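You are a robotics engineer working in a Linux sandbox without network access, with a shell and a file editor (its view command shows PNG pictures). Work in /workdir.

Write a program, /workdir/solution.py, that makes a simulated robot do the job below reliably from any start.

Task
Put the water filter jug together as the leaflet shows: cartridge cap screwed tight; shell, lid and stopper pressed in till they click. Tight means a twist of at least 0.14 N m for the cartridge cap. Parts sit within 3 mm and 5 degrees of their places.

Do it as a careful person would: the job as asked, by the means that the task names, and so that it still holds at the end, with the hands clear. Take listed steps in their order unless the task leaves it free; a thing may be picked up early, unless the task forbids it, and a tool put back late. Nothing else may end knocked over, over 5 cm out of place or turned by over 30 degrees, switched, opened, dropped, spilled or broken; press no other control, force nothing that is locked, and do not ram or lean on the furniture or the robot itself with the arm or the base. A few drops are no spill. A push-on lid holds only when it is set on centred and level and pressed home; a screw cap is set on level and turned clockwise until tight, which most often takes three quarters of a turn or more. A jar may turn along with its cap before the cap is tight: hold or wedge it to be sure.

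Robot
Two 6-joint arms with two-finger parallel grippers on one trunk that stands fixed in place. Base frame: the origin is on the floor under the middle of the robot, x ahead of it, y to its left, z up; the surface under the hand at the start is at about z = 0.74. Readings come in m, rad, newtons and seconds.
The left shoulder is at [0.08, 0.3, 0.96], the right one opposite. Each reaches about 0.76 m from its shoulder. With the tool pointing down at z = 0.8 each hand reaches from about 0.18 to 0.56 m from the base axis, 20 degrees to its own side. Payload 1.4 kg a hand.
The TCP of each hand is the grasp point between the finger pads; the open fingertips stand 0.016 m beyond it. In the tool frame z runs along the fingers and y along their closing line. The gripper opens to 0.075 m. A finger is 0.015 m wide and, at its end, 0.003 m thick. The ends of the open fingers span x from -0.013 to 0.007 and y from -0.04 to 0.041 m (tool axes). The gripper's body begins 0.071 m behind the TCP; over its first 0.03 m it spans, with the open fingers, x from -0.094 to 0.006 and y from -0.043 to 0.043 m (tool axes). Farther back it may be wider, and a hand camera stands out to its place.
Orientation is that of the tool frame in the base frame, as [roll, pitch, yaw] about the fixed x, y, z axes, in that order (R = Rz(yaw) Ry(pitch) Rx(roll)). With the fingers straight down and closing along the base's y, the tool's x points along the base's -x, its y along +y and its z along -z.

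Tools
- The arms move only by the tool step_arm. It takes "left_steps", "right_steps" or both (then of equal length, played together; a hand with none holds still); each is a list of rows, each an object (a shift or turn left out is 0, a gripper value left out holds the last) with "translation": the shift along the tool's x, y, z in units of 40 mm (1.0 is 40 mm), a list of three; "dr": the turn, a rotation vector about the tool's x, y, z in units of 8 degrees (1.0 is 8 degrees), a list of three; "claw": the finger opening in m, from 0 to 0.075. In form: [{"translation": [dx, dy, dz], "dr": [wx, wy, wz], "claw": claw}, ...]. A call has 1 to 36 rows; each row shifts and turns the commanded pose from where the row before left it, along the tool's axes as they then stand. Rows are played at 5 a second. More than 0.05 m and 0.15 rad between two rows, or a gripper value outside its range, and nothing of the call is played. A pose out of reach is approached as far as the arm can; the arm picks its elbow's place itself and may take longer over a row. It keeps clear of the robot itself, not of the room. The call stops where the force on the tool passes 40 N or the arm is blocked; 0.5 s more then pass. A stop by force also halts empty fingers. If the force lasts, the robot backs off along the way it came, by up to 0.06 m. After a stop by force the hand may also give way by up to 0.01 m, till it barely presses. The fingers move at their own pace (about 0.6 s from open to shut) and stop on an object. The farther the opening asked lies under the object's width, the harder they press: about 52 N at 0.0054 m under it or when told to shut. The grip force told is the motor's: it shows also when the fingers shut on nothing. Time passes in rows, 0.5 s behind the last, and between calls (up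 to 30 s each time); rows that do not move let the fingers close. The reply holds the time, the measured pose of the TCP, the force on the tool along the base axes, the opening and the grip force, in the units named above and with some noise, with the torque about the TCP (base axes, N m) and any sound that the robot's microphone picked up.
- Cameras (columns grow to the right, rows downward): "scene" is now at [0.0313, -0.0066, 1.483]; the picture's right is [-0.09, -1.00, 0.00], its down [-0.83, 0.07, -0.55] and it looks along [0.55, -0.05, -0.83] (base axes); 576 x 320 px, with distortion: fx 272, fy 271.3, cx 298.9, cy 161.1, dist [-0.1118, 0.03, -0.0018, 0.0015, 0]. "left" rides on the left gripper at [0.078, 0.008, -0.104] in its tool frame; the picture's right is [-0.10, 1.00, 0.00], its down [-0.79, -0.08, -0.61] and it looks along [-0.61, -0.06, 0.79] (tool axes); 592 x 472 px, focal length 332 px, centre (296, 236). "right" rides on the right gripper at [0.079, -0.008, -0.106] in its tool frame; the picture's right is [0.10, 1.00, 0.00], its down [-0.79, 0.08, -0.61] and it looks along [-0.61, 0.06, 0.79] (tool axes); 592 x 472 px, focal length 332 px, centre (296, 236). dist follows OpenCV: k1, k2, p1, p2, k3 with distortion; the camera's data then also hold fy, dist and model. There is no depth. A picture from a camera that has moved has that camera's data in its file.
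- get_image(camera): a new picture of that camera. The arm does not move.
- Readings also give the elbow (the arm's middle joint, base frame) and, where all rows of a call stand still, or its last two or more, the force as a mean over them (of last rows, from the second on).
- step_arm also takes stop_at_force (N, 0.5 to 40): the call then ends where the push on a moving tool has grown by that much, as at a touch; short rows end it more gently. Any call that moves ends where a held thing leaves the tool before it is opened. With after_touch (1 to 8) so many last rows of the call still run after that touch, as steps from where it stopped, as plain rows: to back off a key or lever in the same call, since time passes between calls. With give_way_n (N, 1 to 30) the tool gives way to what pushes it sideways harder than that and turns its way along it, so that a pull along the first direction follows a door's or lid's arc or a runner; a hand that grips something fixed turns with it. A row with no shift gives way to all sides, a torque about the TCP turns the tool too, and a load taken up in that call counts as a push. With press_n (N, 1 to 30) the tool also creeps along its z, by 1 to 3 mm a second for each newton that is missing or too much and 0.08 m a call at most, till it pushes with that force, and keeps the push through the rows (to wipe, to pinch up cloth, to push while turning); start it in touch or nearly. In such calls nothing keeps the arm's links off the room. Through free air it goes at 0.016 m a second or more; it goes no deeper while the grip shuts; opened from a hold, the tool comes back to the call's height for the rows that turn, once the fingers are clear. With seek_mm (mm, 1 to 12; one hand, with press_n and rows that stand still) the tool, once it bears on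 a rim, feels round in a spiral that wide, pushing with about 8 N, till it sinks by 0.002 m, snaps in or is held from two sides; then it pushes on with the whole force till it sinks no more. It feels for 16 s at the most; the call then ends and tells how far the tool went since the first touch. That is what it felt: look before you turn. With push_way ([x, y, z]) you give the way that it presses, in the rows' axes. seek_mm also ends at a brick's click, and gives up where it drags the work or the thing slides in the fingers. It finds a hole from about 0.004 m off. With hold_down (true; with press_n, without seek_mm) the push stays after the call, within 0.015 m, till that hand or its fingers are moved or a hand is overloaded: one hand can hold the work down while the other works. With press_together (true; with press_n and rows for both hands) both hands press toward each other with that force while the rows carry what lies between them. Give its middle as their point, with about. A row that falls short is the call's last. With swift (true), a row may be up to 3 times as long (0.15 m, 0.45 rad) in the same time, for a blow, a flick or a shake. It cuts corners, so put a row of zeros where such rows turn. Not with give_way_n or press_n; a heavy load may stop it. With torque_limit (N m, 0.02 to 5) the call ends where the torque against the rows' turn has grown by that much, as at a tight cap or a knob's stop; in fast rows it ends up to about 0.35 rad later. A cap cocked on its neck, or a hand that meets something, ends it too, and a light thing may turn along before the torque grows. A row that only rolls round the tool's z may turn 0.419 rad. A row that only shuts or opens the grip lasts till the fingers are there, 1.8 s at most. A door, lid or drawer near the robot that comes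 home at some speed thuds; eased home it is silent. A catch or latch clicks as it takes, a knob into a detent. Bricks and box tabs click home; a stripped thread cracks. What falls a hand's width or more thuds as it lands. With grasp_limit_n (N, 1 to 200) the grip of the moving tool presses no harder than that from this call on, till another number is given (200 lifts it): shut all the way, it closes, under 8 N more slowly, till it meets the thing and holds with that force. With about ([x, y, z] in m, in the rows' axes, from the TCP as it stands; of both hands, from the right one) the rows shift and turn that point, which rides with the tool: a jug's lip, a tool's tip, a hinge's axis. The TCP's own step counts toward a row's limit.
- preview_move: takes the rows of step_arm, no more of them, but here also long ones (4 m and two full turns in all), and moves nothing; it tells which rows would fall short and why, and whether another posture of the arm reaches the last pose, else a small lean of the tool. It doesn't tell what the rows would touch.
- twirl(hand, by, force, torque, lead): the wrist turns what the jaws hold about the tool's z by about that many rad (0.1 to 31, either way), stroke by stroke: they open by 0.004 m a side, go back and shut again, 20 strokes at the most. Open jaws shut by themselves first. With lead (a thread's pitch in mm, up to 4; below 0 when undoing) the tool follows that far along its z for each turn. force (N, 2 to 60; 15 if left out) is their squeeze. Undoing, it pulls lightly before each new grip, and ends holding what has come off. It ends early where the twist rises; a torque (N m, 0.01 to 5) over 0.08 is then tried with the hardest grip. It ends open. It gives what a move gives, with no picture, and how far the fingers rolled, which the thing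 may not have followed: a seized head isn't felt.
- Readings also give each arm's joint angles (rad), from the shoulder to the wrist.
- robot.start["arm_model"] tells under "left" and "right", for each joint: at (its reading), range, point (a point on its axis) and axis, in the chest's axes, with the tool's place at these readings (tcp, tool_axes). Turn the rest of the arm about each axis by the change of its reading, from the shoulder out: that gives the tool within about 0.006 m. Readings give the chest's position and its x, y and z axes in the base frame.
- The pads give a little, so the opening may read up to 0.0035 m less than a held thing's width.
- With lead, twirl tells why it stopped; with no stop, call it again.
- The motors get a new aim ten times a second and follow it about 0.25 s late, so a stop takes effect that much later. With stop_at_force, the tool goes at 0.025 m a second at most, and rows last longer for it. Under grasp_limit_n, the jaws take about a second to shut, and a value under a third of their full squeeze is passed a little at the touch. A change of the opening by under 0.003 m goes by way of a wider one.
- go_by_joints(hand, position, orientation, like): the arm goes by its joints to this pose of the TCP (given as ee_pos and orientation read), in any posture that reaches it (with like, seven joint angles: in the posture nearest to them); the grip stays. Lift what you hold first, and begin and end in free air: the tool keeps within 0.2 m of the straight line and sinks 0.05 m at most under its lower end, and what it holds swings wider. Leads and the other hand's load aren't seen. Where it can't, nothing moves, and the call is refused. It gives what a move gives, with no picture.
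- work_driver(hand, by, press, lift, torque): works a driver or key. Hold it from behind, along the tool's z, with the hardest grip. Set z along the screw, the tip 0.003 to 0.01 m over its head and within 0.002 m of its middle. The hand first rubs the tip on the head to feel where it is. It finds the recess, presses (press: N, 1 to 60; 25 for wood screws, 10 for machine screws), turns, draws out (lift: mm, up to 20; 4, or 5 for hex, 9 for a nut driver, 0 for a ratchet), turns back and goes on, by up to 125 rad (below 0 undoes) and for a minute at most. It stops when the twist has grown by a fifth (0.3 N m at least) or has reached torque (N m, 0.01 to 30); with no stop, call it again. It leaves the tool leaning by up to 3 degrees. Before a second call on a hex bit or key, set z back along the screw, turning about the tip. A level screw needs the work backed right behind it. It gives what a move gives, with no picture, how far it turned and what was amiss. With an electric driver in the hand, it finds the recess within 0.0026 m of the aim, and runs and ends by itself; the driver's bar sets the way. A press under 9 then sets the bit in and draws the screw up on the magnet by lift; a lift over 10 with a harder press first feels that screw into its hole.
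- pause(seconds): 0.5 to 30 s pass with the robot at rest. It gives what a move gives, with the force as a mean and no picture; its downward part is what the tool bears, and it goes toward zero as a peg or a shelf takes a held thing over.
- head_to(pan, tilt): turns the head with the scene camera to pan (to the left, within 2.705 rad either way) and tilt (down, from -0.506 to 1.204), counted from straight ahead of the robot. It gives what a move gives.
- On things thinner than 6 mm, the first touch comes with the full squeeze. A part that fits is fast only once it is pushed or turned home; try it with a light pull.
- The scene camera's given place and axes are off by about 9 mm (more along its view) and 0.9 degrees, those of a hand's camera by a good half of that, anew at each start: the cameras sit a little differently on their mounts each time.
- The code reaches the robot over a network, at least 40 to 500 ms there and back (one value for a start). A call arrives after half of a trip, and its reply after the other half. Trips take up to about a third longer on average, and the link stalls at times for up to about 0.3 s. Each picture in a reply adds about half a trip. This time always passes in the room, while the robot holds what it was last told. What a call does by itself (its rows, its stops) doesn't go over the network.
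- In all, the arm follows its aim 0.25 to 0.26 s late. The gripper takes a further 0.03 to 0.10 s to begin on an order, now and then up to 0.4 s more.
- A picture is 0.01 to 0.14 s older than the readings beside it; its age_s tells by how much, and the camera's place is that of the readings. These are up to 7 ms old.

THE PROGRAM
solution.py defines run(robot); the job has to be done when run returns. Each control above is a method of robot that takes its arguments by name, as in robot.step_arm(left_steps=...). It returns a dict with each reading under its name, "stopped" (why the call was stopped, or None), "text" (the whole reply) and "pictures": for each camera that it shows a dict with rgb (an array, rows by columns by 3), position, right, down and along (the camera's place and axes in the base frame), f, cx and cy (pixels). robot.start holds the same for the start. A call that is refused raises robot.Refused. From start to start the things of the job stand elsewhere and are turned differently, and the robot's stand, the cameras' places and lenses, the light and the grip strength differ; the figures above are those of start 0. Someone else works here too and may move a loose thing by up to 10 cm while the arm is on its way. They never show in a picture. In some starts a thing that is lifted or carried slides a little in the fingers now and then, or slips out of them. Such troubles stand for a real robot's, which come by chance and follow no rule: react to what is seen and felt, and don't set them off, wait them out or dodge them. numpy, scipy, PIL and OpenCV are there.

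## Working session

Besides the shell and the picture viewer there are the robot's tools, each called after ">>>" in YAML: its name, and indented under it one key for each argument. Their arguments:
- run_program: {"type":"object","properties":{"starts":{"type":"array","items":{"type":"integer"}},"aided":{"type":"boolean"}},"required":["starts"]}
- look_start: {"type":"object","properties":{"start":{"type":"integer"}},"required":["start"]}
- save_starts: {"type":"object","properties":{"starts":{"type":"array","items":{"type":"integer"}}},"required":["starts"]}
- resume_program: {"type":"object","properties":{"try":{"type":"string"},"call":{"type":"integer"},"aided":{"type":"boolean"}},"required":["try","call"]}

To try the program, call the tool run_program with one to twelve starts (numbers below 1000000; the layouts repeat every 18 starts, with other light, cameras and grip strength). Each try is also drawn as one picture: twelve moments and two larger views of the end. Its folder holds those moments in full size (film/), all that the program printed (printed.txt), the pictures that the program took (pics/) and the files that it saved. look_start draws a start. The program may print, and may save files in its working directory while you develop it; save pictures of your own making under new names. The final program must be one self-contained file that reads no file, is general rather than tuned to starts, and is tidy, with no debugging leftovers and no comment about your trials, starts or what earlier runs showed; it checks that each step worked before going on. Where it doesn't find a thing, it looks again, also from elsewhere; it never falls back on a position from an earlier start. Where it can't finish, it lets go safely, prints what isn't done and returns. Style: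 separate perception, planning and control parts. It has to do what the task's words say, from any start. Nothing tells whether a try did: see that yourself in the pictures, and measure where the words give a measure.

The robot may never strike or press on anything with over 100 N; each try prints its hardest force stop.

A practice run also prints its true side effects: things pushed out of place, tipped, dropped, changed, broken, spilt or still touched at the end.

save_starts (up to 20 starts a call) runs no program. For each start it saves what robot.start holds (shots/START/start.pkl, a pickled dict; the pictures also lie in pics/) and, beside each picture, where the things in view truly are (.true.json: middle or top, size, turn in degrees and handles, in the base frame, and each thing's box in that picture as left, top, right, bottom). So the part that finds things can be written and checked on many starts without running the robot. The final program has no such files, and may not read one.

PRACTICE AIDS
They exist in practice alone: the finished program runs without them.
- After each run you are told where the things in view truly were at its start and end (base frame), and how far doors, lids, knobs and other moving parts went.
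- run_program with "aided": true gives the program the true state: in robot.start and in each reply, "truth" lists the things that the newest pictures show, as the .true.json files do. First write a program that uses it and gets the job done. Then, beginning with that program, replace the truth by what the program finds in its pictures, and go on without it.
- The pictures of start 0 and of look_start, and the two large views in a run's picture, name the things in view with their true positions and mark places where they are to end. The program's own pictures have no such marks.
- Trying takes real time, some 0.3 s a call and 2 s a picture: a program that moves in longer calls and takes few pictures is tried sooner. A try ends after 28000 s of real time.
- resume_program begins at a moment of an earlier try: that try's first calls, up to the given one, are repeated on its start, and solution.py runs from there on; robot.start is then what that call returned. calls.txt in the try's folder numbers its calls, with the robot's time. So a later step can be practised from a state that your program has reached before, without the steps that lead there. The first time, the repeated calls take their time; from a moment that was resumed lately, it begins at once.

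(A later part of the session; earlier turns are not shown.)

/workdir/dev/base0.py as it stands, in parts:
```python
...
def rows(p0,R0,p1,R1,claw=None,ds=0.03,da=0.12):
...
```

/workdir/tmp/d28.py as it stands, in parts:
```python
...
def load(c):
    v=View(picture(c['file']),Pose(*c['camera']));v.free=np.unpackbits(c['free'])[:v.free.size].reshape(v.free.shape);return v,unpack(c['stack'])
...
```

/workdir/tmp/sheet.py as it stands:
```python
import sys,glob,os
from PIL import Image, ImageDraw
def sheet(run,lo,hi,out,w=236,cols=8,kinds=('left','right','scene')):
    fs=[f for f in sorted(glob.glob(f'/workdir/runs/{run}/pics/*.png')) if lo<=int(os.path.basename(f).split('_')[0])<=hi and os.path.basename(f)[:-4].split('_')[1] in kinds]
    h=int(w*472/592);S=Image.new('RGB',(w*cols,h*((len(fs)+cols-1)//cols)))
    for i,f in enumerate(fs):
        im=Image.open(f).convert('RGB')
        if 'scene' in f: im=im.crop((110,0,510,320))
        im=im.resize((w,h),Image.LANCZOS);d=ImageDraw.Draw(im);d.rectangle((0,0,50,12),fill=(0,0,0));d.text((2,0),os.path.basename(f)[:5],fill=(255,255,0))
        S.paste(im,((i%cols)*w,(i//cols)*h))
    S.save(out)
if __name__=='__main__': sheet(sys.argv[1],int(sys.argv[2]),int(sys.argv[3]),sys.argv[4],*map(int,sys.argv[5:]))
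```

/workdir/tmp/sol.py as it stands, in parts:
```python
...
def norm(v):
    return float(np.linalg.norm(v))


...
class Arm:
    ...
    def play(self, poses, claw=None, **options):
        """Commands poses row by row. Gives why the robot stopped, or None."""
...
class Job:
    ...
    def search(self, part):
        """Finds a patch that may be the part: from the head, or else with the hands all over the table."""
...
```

View /workdir/tmp/s207.png

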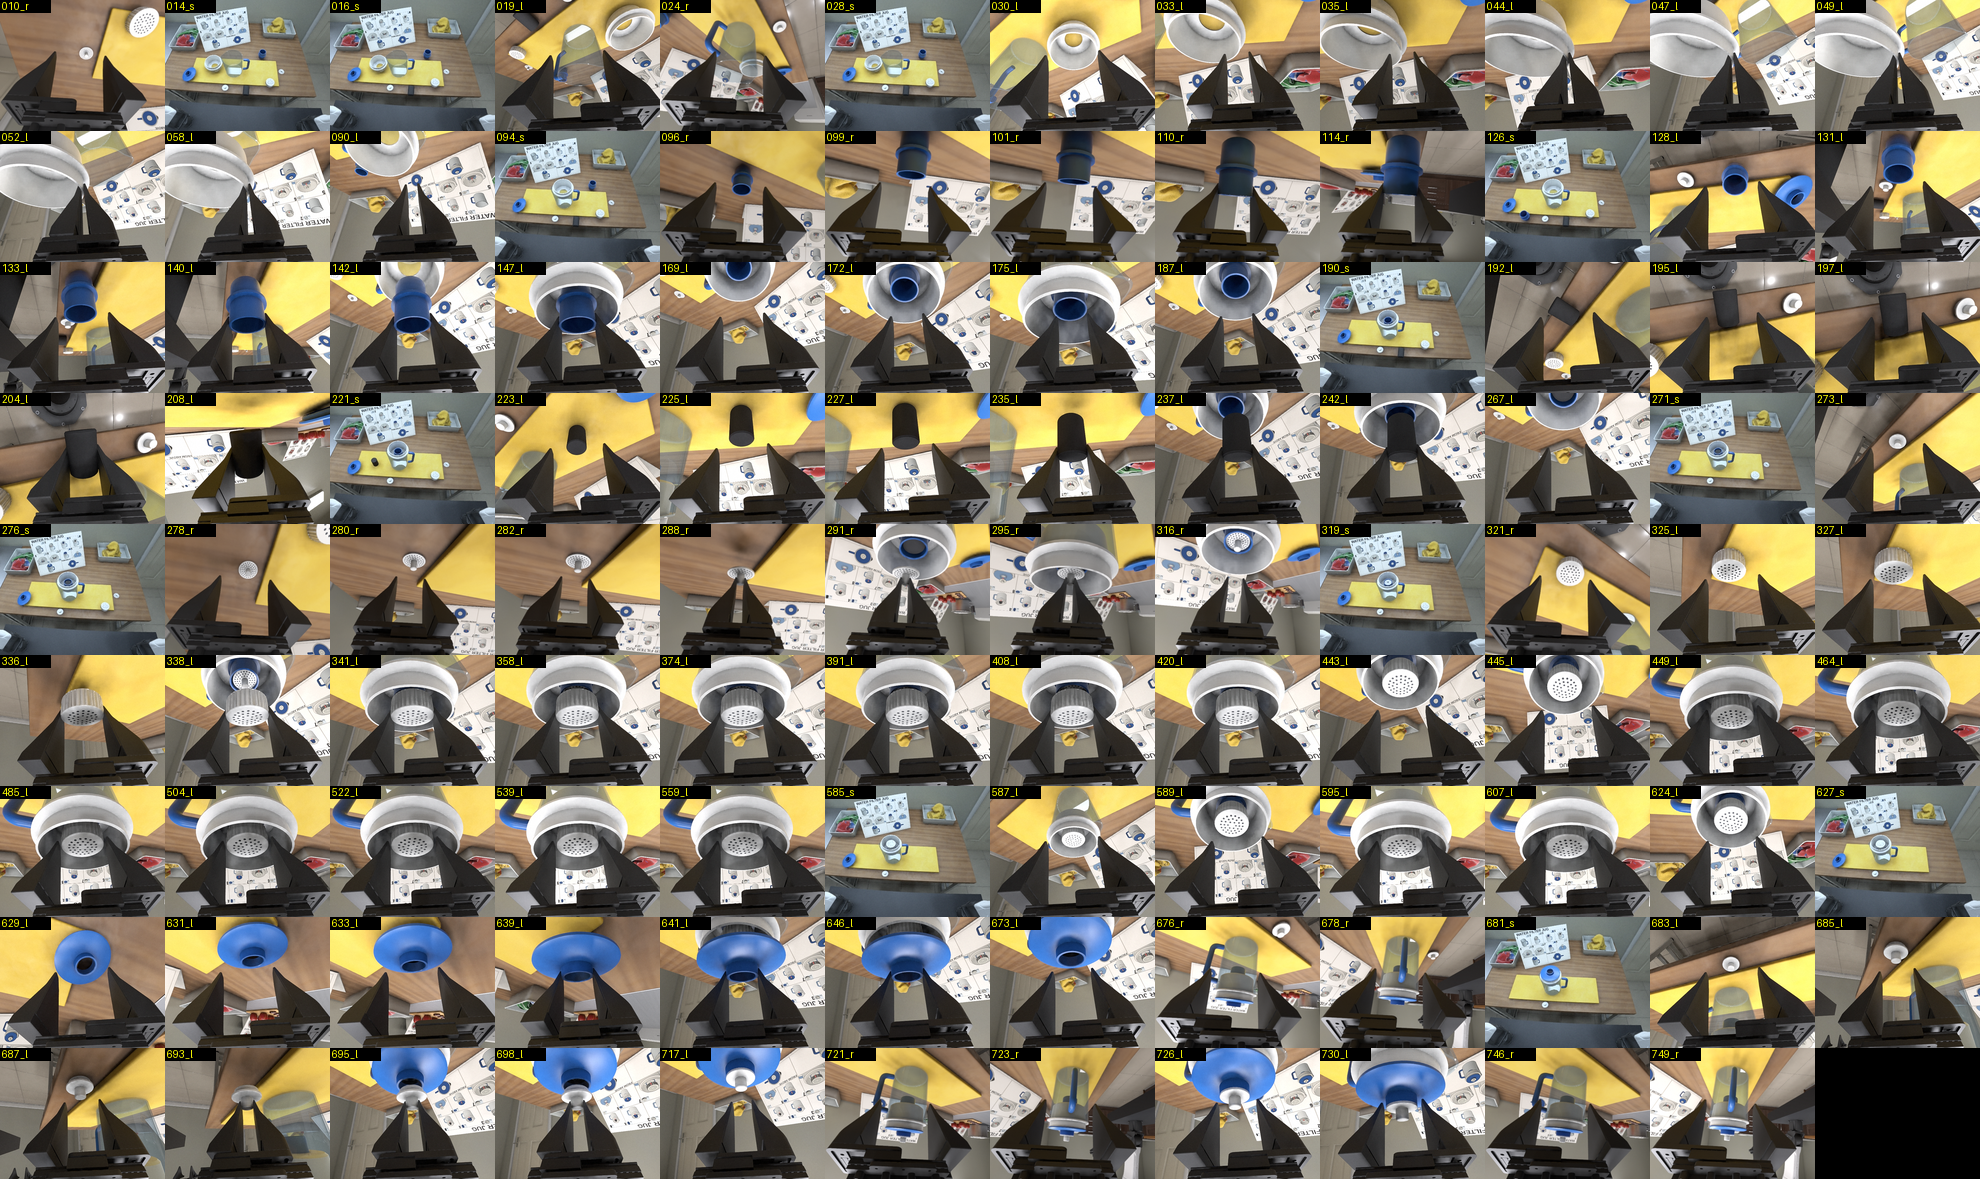

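```bash
cd /workdir; python tmp/sheet.py 034_start205 10 999 tmp/s205.png 165 12; for r in 022 029 032 033; do for d in runs/${r}_*; do echo -n "$d  "; grep -A1 "OFFSET" $d/log.txt | grep -v '^--' | tail -4 | sed -E 's/.*OFFSET/O/; s/.*TRUTH (jug[^|]*\| tank \[[^]]*\]).*/\1/' | tr '\n' ' '; echo; done; done | cut -c1-260
```

```text
runs/022_start112  O 0.45 [0.4 0.1 0. ] sight [ 0.8  0.5 -0.3] jug [392.3  90.5] -93.0 | tank [ 0.7 -1.5  0. ] O 0.48 [-0.  0.  0.] sight [-0.   0.9 -0.3] jug [392.3  90.5] -93.0 | tank [ 0.7 -1.5  0. ] 
runs/022_start113  O 0.44 [ 0.8 -0.4  0. ] sight [ 0.7  0.7 -0.3] jug [395.7  42.4] -94.0 | tank [ 0.3 -1.4  0. ] O 0.54 [ 0.3 -0.7  0. ] sight [ 0.2 -0.9 -0.3] jug [395.7  42.4] -94.0 | tank [ 0.3 -1.4  0. ] 
runs/022_start114  O 0.53 [ 0.3 -1.6  0. ] sight [ 0.8  0.4 -0.3] jug [495.  140.3] -97.0 | tank [-1.  -2.3  0. ] O 0.54 [ 0.5 -2.6  0. ] sight [ 0.3 -0.9 -0.3] jug [495.  140.3] -97.0 | tank [-1.  -2.3  0. ] 
runs/022_start115  O 0.48 [0.3 0.2 0. ] sight [ 0.7  0.7 -0.3] jug [492.3  89.5] -93.0 | tank [ 0.7 -0.5  0. ] O 0.52 [ 0.8 -1.6  0. ] sight [ 0.4 -0.9 -0.3] jug [492.3  89.5] -93.0 | tank [ 0.7 -0.5  0. ] 
runs/022_start116  O 0.57 [ 0.9 -1.2  0. ] sight [ 0.2 -0.9 -0.3] jug [490.   -9.5] -90.0 | tank [0.  0.5 0. ] O 0.46 [0.8 0.9 0. ] sight [ 0.8  0.5 -0.3] jug [490.   -9.5] -90.0 | tank [0.  0.5 0. ] 
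runs/022_start117  O 0.54 [-0.3  0.7  0. ] sight [ 0.1 -0.9 -0.3] jug [442.7  94.4] -94.0 | tank [-0.7 -0.4  0. ] O 0.44 [-0.5  0.6  0. ] sight [ 0.7  0.7 -0.3] jug [442.7  94.4] -94.0 | tank [-0.7 -0.4  0. ] 
runs/022_start118  O 0.51 [ 0.2 -0.5  0. ] sight [ 0.3 -0.9 -0.3] jug [390.6  41.4] -96.0 | tank [ 0.4 -0.4  0. ] O 0.49 [0.3 0.1 0. ] sight [ 0.9  0.4 -0.3] jug [390.6  41.4] -96.0 | tank [ 0.4 -0.4  0. ] 
runs/022_start119  O 0.49 [1.7 0.6 0. ] sight [ 0.6  0.6 -0.5] jug [391.6 -11.6] -96.0 | tank [ 0.4 -1.4  0. ] O 0.57 [ 1.1 -1.9  0. ] sight [ 0.4 -0.9 -0.3] jug [391.6 -11.6] -96.0 | tank [ 0.4 -1.4  0. ] 
runs/022_start120  O 0.46 [0.5 0.3 0. ] sight [ 0.8  0.6 -0.3] jug [469.8 -18.8] -99.0 | tank [ 0.2 -0.2  0. ] O 0.54 [ 0.8 -0.8  0. ] sight [ 0.4 -0.9 -0.3] jug [469.8 -18.8] -99.0 | tank [ 0.2 -0.2  0. ] 
runs/022_start121  O 0.51 [ 0.2 -0.3  0. ] sight [ 0.9  0.3 -0.3] jug [404.2 -53.6] -107.0 | tank [-0.2 -1.4  0. ] O 0.53 [-0.5 -1.1  0. ] sight [ 0.2 -0.9 -0.3] jug [404.2 -53.6] -107.0 | tank [-0.2 -1.4  0. ] 
runs/022_start122  O 0.50 [-0.2 -0.6  0. ] sight [ 0.7  0.7 -0.3] jug [346.4  87.5] -91.0 | tank [-0.4 -1.5  0. ] O 0.53 [-0.5 -0.7  0. ] sight [ 0.2 -0.9 -0.3] jug [346.4  87.5] -91.0 | tank [-0.4 -1.5  0. ] 
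runs/022_start123  O 0.58 [ 0.2 -1.7  0. ] sight [ 0.2 -0.9 -0.3] jug [397.7  33.4] -94.0 | tank [ 0.3 -0.4  0. ] O 0.50 [-0.4 -0.8  0. ] sight [ 0.9  0.4 -0.3] jug [397.7  33.4] -94.0 | tank [ 0.3 -0.4  0. ] 
runs/029_start124  O 0.47 [ 1.7 -0.1  0. ] sight [ 0.8  0.5 -0.3] jug [447.4 138.5] -91.0 | tank [ 1.6 -0.5  0. ] O 0.59 [ 1.2 -0.6  0. ] sight [ 0.4 -0.8 -0.3] jug [447.4 138.5] -91.0 | tank [ 1.6 -0.5  0. ] 
runs/029_start125  O 0.51 [-0.6 -0.1  0. ] sight [ 0.9  0.4 -0.3] jug [440.7  42. ] -101.0 | tank [-0.7 -0.   0. ] O 0.55 [-0.5  1.   0. ] sight [ 0.1  0.9 -0.3] jug [440.7  42. ] -101.0 | tank [-0.7 -0.   0. ] 
runs/029_start126  O 0.43 [0.2 0.8 0. ] sight [ 0.7  0.7 -0.3] jug [445.   86.5] -90.0 | tank [0.  0.5 0. ] O 0.60 [ 1.  -0.7  0. ] sight [ 0.5 -0.8 -0.3] jug [445.   86.5] -90.0 | tank [0.  0.5 0. ] 
runs/029_start127  O 0.48 [ 0.4 -0.   0. ] sight [ 0.7  0.7 -0.3] jug [392.4 143.5] -91.0 | tank [ 0.6 -0.5  0. ] O 0.50 [ 0.7 -0.4  0. ] sight [ 0.4 -0.9 -0.3] jug [392.4 143.5] -91.0 | tank [ 0.6 -0.5  0. ] 
runs/029_start128  O 0.51 [ 1.2 -0.1  0. ] sight [ 0.8  0.5 -0.3] jug [442.  138.5] -90.0 | tank [ 1.  -0.5  0. ] O 0.57 [ 1.7 -1.1  0. ] sight [ 0.4 -0.9 -0.3] jug [442.  138.5] -90.0 | tank [ 1.  -0.5  0. ] 
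runs/029_start129  O 0.55 [ 0.1 -1.5  0. ] sight [ 0.4 -0.9 -0.3] jug [395.3  -9.5] -93.0 | tank [-0.3 -0.5  0. ] O 0.54 [1.1 0.8 0. ] sight [ 0.8  0.5 -0.5] jug [395.3  -9.5] -93.0 | tank [-0.3 -0.5  0. ] 
runs/029_start130  O 0.45 [-0.2  0.9  0. ] sight [ 0.5  0.8 -0.3] jug [393.4  90.5] -91.0 | tank [-1.4 -0.5  0. ] O 0.57 [-0.9  0.1  0. ] sight [ 0.4 -0.9 -0.3] jug [393.4  90.5] -91.0 | tank [-1.4 -0.5  0. ] 
runs/029_start131  O 0.49 [0.5 0.6 0. ] sight [ 0.8  0.6 -0.3] jug [395.   38.5] -90.0 | tank [0.  0.5 0. ] O 0.53 [ 0.4 -0.1  0. ] sight [ 0.5 -0.8 -0.3] jug [395.   38.5] -90.0 | tank [0.  0.5 0. ] 
runs/029_start132  O 0.50 [-0.3  0.1  0. ] sight [ 0.7  0.7 -0.3] jug [492.  139.5] -90.0 | tank [ 0.  -1.5  0. ] O 0.53 [-0.8  0.3  0. ] sight [ 0.3 -0.9 -0.3] jug [492.  139.5] -90.0 | tank [ 0.  -1.5  0. ] 
runs/029_start133  O 0.50 [0.3 0.  0. ] sight [ 0.8  0.5 -0.3] jug [494.9  92.5] -92.0 | tank [ 0.1 -0.5  0. ] O 0.57 [ 0.6 -0.8  0. ] sight [ 0.2 -0.9 -0.3] jug [494.9  92.5] -92.0 | tank [ 0.1 -0.5  0. ] 
runs/029_start134  O 0.59 [ 1.8 -2.5  0. ] sight [ 0.2 -0.9 -0.3] jug [498.3  -7.5] -93.0 | tank [ 0.7 -1.5  0. ] O 0.54 [ 1.7 -0.3  0. ] sight [ 0.8  0.5 -0.3] jug [498.3  -7.5] -93.0 | tank [ 0.7 -1.5  0. ] 
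runs/029_start135  O 0.47 [ 0.2 -0.1  0. ] sight [ 0.9  0.4 -0.3] jug [440.3  91.5] -93.0 | tank [-0.3 -0.5  0. ] O 0.54 [-0.4 -0.4  0. ] sight [ 0.2 -0.9 -0.3] jug [440.3  91.5] -93.0 | tank [-0.3 -0.5  0. ] 
runs/032_start136  O 0.44 [ 0.7 -0.9  0. ] sight [ 0.9  0.4 -0.3] jug [395.6  39.4] -96.0 | tank [-0.6  0.6  0. ] O 0.49 [-0.4  0.2  0. ] sight [ 0.1  1.  -0.3] jug [395.6  39.4] -96.0 | tank [-0.6  0.6  0. ] 
runs/032_start137  O 0.54 [ 0.6 -1.2  0. ] sight [ 0.4 -0.9 -0.3] jug [389.9 -13.5] -92.0 | tank [ 0.1 -1.5  0. ] O 0.53 [1.6 1.  0. ] sight [ 0.7  0.5 -0.5] jug [389.9 -13.5] -92.0 | tank [ 0.1 -1.5  0. ] 
runs/032_start138  O 0.48 [1.7 1.1 0. ] sight [ 0.6  0.8 -0.3] jug [460.7 -34.4] -127.0 | tank [ 1.3 -0.6  0. ] O 0.46 [ 2.  -0.9  0. ] sight [ 1.  -0.1 -0.3] jug [460.7 -34.4] -127.0 | tank [ 1.3 -0.6  0. ] 
runs/032_start139  O 0.52 [-0.3  0.3  0. ] sight [ 0.2 -0.9 -0.3] jug [394.3 -58.5] -93.0 | tank [-0.3 -0.5  0. ] O 0.56 [0.9 1.3 0. ] sight [ 0.8  0.4 -0.5] jug [394.3 -58.5] -93.0 | tank [-0.3 -0.5  0. ] 
runs/032_start140  O 0.49 [0.9 0.8 0. ] sight [ 0.7  0.7 -0.3] jug [346.3  90.5] -93.0 | tank [0.7 0.5 0. ] O 0.55 [0.6 0.6 0. ] sight [ 0.2 -0.9 -0.3] jug [346.3  90.5] -93.0 | tank [0.7 0.5 0. ] 
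runs/032_start141  O 0.50 [1.2 0.5 0. ] sight [ 0.8  0.6 -0.3] jug [395.8  38.2] -99.0 | tank [1.2 0.8 0. ] O 0.55 [1.3 0.4 0. ] sight [ 0.3 -0.9 -0.3] jug [395.8  38.2] -99.0 | tank [1.2 0.8 0. ] 
runs/032_start142  O 0.51 [-0.4 -0.6  0. ] sight [ 0.8  0.5 -0.3] jug [444.3 137.5] -93.0 | tank [-0.3 -1.5  0. ] O 0.56 [ 0.6 -0.9  0. ] sight [ 0.4 -0.9 -0.3] jug [444.3 137.5] -93.0 | tank [-0.3 -1.5  0. ] 
runs/032_start143  O 0.51 [-1.3 -0.5  0. ] sight [ 0.7  0.6 -0.3] jug [444.   41.3] -97.0 | tank [-2.  -1.3  0. ] O 0.54 [-1.  -0.9  0. ] sight [ 0.4 -0.9 -0.3] jug [444.   41.3] -97.0 | tank [-2.  -1.3  0. ] 
runs/032_start144  O 0.47 [0.7 0.7 0. ] sight [ 0.6  0.7 -0.3] jug [448.4  87.5] -91.0 | tank [0.6 0.5 0. ] O 0.59 [ 0.8 -1.3  0. ] sight [ 0.2 -0.9 -0.3] jug [448.4  87.5] -91.0 | tank [0.6 0.5 0. ] 
runs/032_start145  O 0.51 [ 0.1 -0.7  0. ] sight [ 0.7  0.7 -0.3] jug [391.4 140.5] -91.0 | tank [-0.4 -1.5  0. ] O 0.52 [ 0.1 -2.   0. ] sight [ 0.2 -0.9 -0.3] jug [391.4 140.5] -91.0 | tank [-0.4 -1.5  0. ] 
runs/032_start146  O 0.50 [-0.2  0.7  0. ] sight [ 0.8  0.5 -0.3] jug [444.4 138.5] -91.0 | tank [-0.4 -0.5  0. ] O 0.55 [ 0.6 -0.5  0. ] sight [ 0.4 -0.9 -0.3] jug [444.4 138.5] -91.0 | tank [-0.4 -0.5  0. ] 
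runs/032_start147  O 0.52 [1.6 0.1 0. ] sight [ 0.6  0.7 -0.5] jug [394.4  -9.5] -91.0 | tank [ 0.6 -2.5  0. ] O 0.53 [ 0.2 -1.7  0. ] sight [ 0.2 -0.9 -0.3] jug [394.4  -9.5] -91.0 | tank [ 0.6 -2.5  0. ] 
runs/033_start148  O 0.54 [-0.2 -3.3  0. ] sight [-0.   0.9 -0.3] jug [392.4  91.5] -91.0 | tank [-0.4 -2.5  0. ] O 0.48 [-1.9 -2.6  0. ] sight [ 0.8  0.5 -0.3] jug [392.4  91.5] -91.0 | tank [-0.4 -2.5  0. ] 
runs/033_start149  O 0.51 [ 0.3 -0.3  0. ] sight [ 0.7  0.7 -0.3] jug [397.9  40.5] -92.0 | tank [1.1 0.5 0. ] O 0.56 [0.9 1.3 0. ] sight [ 0.2 -0.9 -0.3] jug [397.9  40.5] -92.0 | tank [1.1 0.5 0. ] 
runs/033_start150  O 0.53 [-0.2  0.4  0. ] sight [ 0.6  0.7 -0.3] jug [494.6 142.5] -89.0 | tank [ 0.4 -0.5  0. ] O 0.57 [-1.1  1.   0. ] sight [ 0.5 -0.8 -0.3] jug [494.6 142.5] -89.0 | tank [ 0.4 -0.5  0. ] 
runs/033_start151  O 0.52 [ 0.  -1.4  0. ] sight [ 0.8  0.5 -0.3] jug [493.7  93.4] -94.0 | tank [ 0.3 -2.4  0. ] O 0.51 [-0.2  0.6  0. ] sight [ 0.2 -0.9 -0.3] jug [493.7  93.4] -94.0 | tank [ 0.3 -2.4  0. ] 
runs/033_start152  O 0.53 [ 1.7 -0.2  0. ] sight [ 0.6  0.7 -0.3] jug [492.9 -11.5] -92.0 | tank [ 1.1 -1.5  0. ] O 0.59 [ 1.8 -0.4  0. ] sight [ 0.4 -0.9 -0.3] jug [492.9 -11.5] -92.0 | tank [ 1.1 -1.5  0. ] 
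runs/033_start153  O 0.45 [-0.3 -0.2  0. ] sight [ 0.9  0.2 -0.3] jug [457.   89.2] -109.0 | tank [ 0.  -0.2  0. ] O 0.48 [ 0.4 -1.2  0. ] sight [ 0.2  0.9 -0.3] jug [457.   89.2] -109.0 | tank [ 0.  -0.2  0. ] 
runs/033_start154  O 0.55 [-1.8 -1.7  0. ] sight [ 0.9  0.4 -0.3] jug [392.6  38.4] -96.0 | tank [-0.6 -1.4  0. ] O 0.58 [-0.8 -1.8  0. ] sight [ 0.1  0.9 -0.3] jug [392.6  38.4] -96.0 | tank [-0.6 -1.4  0. ] 
runs/033_start155  O 0.55 [-0.1 -1.1  0. ] sight [ 0.5 -0.8 -0.3] jug [392.3 -13.5] -93.0 | tank [-0.3 -1.5  0. ] O 0.57 [0.6 2.9 0. ] sight [-0.3 -0.9 -0.3] jug [392.3 -13.5] -93.0 | tank [-0.3 -1.5  0. ] 
runs/033_start156  O 0.55 [0.1 1.3 0. ] sight [ 0.3 -0.9 -0.3] jug [478.8 -22.8] -99.0 | tank [0.2 0.8 0. ] O 0.53 [-0.9  0.1  0. ] sight [ 0.8  0.4 -0.5] jug [478.8 -22.8] -99.0 | tank [0.2 0.8 0. ] 
runs/033_start157  O 0.55 [ 0.9 -1.1  0. ] sight [ 0.6  0.7 -0.5] jug [396.9 -57.5] -92.0 | tank [ 1.1 -1.5  0. ] O 0.51 [ 0.8 -0.1  0. ] sight [ 0.2 -0.9 -0.3] jug [396.9 -57.5] -92.0 | tank [ 1.1 -1.5  0. ] 
runs/033_start158  O 0.50 [-0.  -0.3  0. ] sight [ 0.7  0.7 -0.3] jug [347.4  89.5] -91.0 | tank [0.6 0.5 0. ] O 0.54 [0.1 2.3 0. ] sight [ 0.2 -0.9 -0.3] jug [347.4  89.5] -91.0 | tank [0.6 0.5 0. ] 
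runs/033_start174  O 0.10 [-5.  -7.7  0. ] sight [ 0.8  0.5 -0.3] jug [465.7 -29. ] -101.0 | tank [ 0.3 -0.   0. ] O 0.59 [-0.4 -0.5  0. ] sight [ 0.8  0.4 -0.5] jug [465.7 -29. ] -101.0 | tank [ 0.3 -0.   0. ] 
```

View /workdir/tmp/s205.png

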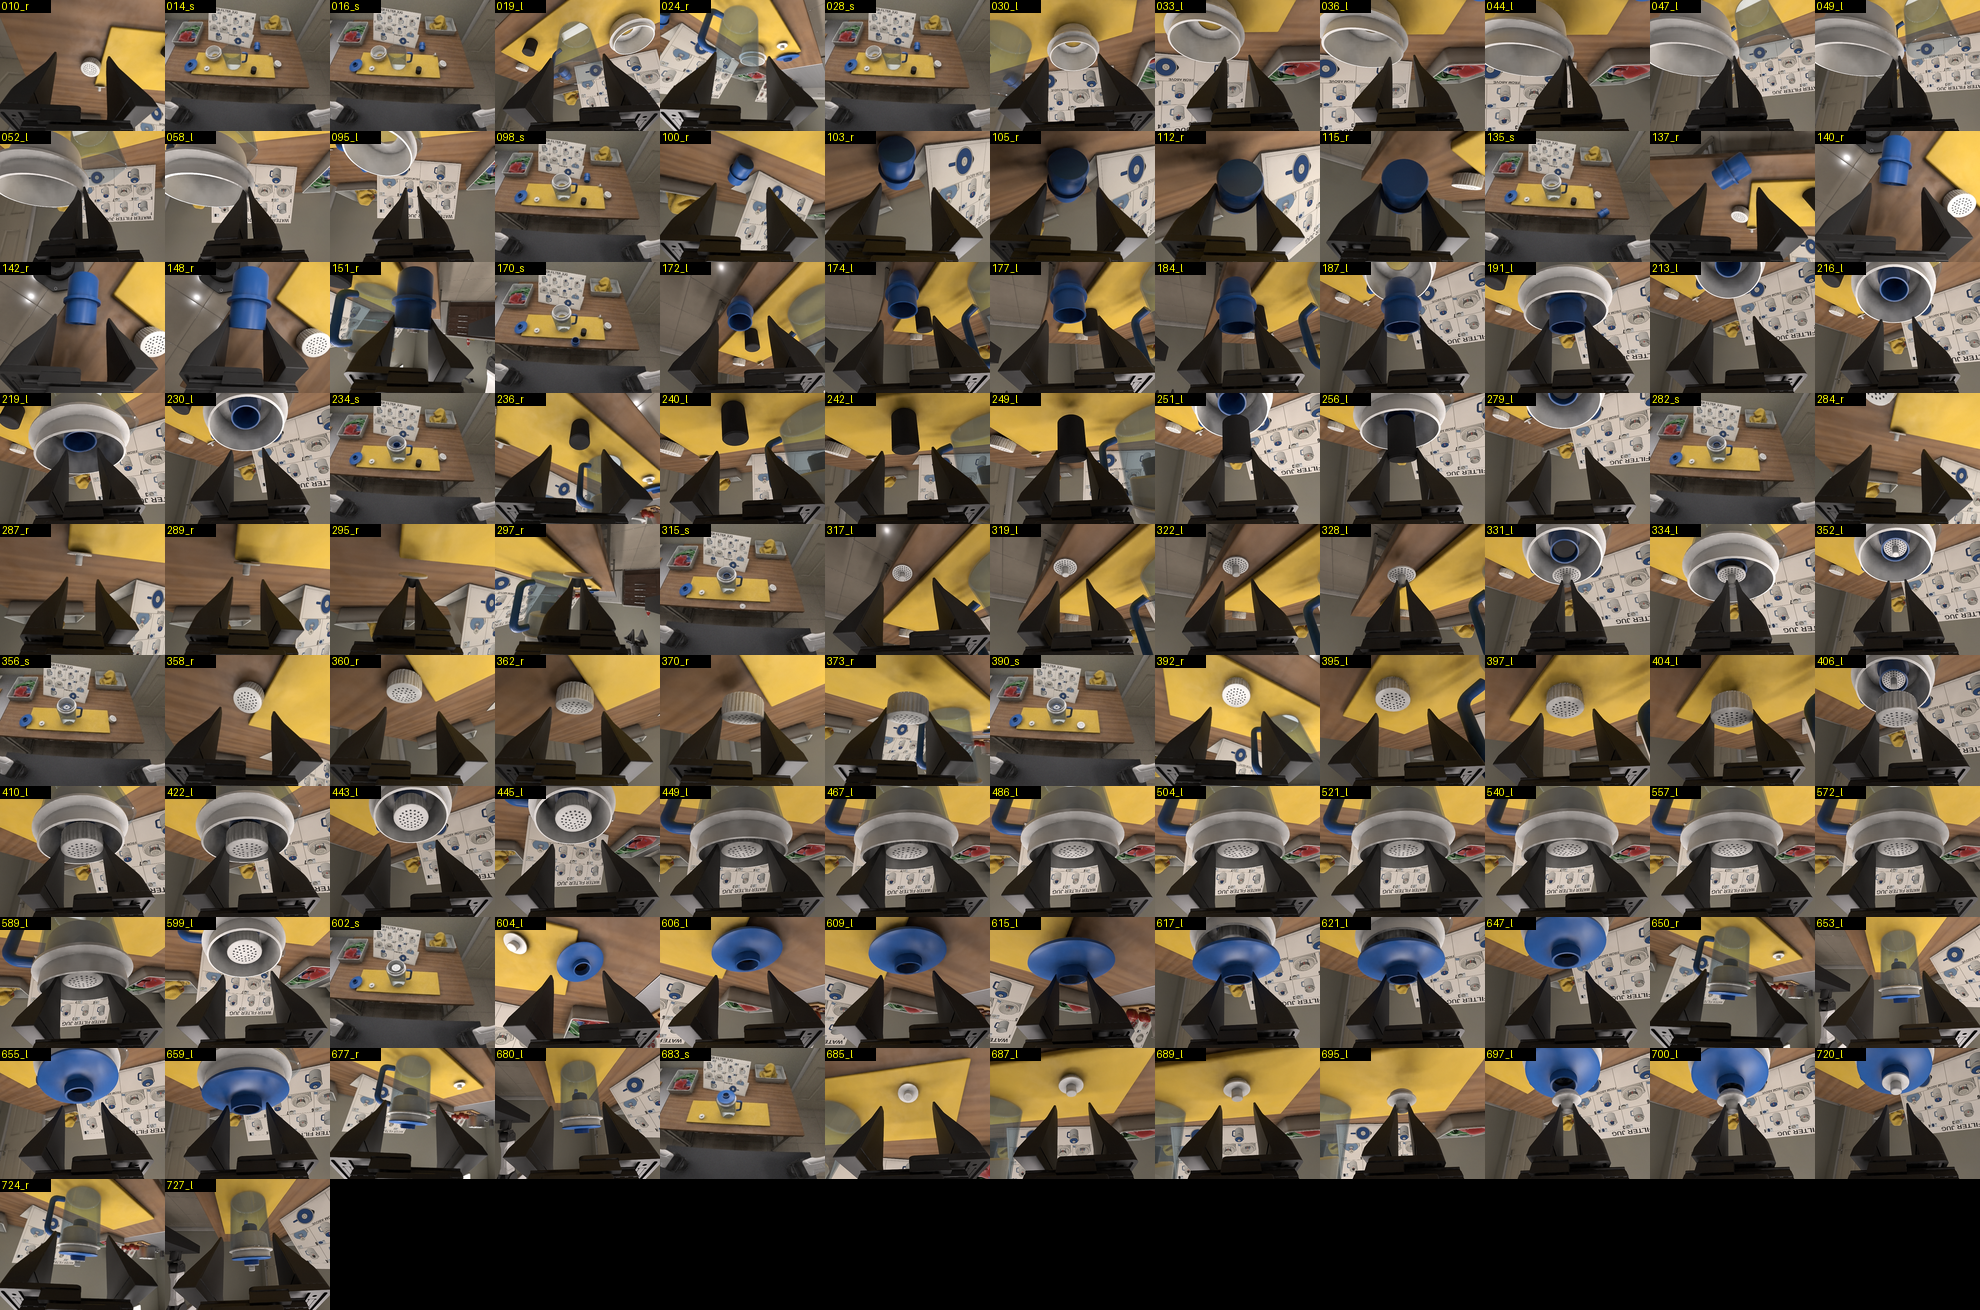

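```bash
cd /workdir; cat > tmp/bias.py <<'E'
import re,glob,numpy as np
from PIL import Image,ImageDraw
np.set_printoptions(precision=2,suppress=True,linewidth=180)
pts=set();rows=[]
for f in sorted(glob.glob('runs/0*/log.txt')):
    run=f.split('/')[1];prev=None
    for l in open(f):
        m=re.search(r'OFFSET (\S+) \[(.*?)\] sight \[(.*?)\]',l)
        if m: prev=(float(m[1]),np.array(m[2].split(),float)[:2],np.array(m[3].split(),float));continue
        m=re.search(r'TRUTH jug \[(.*?)\] (\S+) \| tank \[(.*?)\] y\S+ t(\d+)',l)
        if m:
            yaw=np.radians(float(m[2]));t=np.array(m[3].split(),float)
            h=np.array([np.cos(yaw),np.sin(yaw)]);s=np.array([-h[1],h[0]])
            if abs(t[2])<.6 and m[4]=='0' and np.hypot(*t[:2])<6:
                pts.add((run,round(t[:2]@h,1),round(t[:2]@s,1)))
                if prev and prev[0]>.33 and int(run[:3])>=22:
                    d=prev[2][:2]/np.linalg.norm(prev[2][:2]);n=np.array([-d[1],d[0]])
                    rows.append((np.degrees(np.arctan2(d@s,d@h))%360,prev[1]@n,t[:2]@n,n@h,n@s,prev[2][2]))
            prev=None
P=np.array([p[1:] for p in pts]);print(len(P))
for a in range(0,360,30):
    u=np.array([np.cos(np.radians(a)),np.sin(np.radians(a))]);v=np.sort(P@u)[::-1];print(a,v[[0,2,5,10,20,40]])
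R=np.array(rows);e=R[:,1]-R[:,2]
for lo in range(0,360,15):
    k=(R[:,0]>=lo)&(R[:,0]<lo+15)
    if k.sum(): print('sight',lo,k.sum(),'err mean %.2f sd %.2f'%(e[k].mean(),e[k].std()),'n.h %.2f'%R[k,3].mean(),'slope',np.polyfit(R[k,2],R[k,1],1) if k.sum()>5 else '')
A=np.c_[R[:,3],R[:,4],np.ones(len(R))];print('err = a n.h + b n.s + c',np.linalg.lstsq(A,e,rcond=None)[0],np.linalg.lstsq(A[:,:2],e,rcond=None)[0])
im=Image.new('RGB',(600,600),'white');d=ImageDraw.Draw(im);rng=np.random.default_rng(0)
for r in (3,3.5): d.ellipse((300-50*r,300-50*r,300+50*r,300+50*r),outline='red')
for p in P+rng.normal(0,.08,P.shape): d.ellipse((298+50*p[0],298-50*p[1],302+50*p[0],302-50*p[1]),fill='black')
im.save('tmp/play.png')
E
python tmp/bias.py; python - <<'E'
import json,glob,collections
c=collections.Counter()
for f in glob.glob('/workdir/shots/*/pics/*scene*.true.json'):
    T=json.load(open(f));T=T if isinstance(T,list) else T.get('things',T);T={t['name']:t for t in T}
    if 'filter jug' in T and 'filter board' in T: c[(round(1000*(T['filter jug']['centre'][1]-T['filter board']['centre'][1])),T['filter board']['centre'][1],tuple(T['filter jug']['size']))]+=1
print(c)
E
python - <<'E'
from PIL import Image
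import numpy as np
ims=[]
for f,box in (('034_start207/pics/227_left.png',(200,20,400,220)),('034_start205/pics/242_left.png',(190,40,390,240))):
    a=np.array(Image.open('/workdir/runs/'+f).convert('RGB').crop(box).resize((600,600),Image.LANCZOS))/255
    ims.append((255*a**.5).astype('uint8'))
ims.append(np.array(Image.open('/workdir/tmp/play.png')))
Image.fromarray(np.hstack(ims)).save('/workdir/tmp/blk.png')
E
```

```text
1324
0 [3.9 3.9 3.6 3.5 3.5 3.5]
30 [4.15 3.89 3.87 3.67 3.53 3.38]
60 [4.59 4.32 4.21 3.94 3.75 3.5 ]
90 [4.4 4.  4.  4.  3.8 3.3]
120 [3.74 3.63 3.42 3.35 3.05 2.71]
150 [4.03 3.78 3.17 2.8  2.53 1.93]
180 [4.5 3.5 3.5 3.5 2.5 1.6]
210 [4.03 4.03 3.67 3.47 3.1  2.71]
240 [4.27 3.98 3.85 3.71 3.65 3.42]
270 [4.6 4.3 4.1 4.  4.  3.7]
300 [4.35 4.21 4.02 3.85 3.78 3.68]
330 [4.53 4.18 4.03 3.88 3.67 3.53]
sight 0 26 err mean 0.20 sd 0.33 n.h -0.22 slope [0.87 0.2 ]
sight 15 88 err mean 0.23 sd 0.47 n.h -0.42 slope [0.94 0.23]
sight 30 19 err mean 0.36 sd 0.56 n.h -0.54 slope [0.78 0.16]
sight 105 20 err mean 0.19 sd 0.90 n.h -0.88 slope [ 0.57 -0.24]
sight 120 77 err mean 0.43 sd 0.58 n.h -0.82 slope [0.8  0.27]
sight 135 58 err mean 0.41 sd 0.47 n.h -0.67 slope [0.95 0.39]
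sight 165 3 err mean -0.24 sd 0.30 n.h -0.03 slope 
sight 180 20 err mean -0.05 sd 0.48 n.h 0.05 slope [ 0.77 -0.03]
sight 330 1 err mean -0.54 sd 0.00 n.h 0.27 slope 
err = a n.h + b n.s + c [-0.51  0.03  0.01] [-0.53  0.03]
Counter({(-25, 0.09, (0.178, 0.129, 0.17)): 5, (-25, -0.01, (0.178, 0.129, 0.17)): 4, (-25, 0.04, (0.178, 0.129, 0.17)): 4, (-25, 0.14, (0.178, 0.129, 0.17)): 2, (-25, -0.06, (0.178, 0.129, 0.17)): 1})
```

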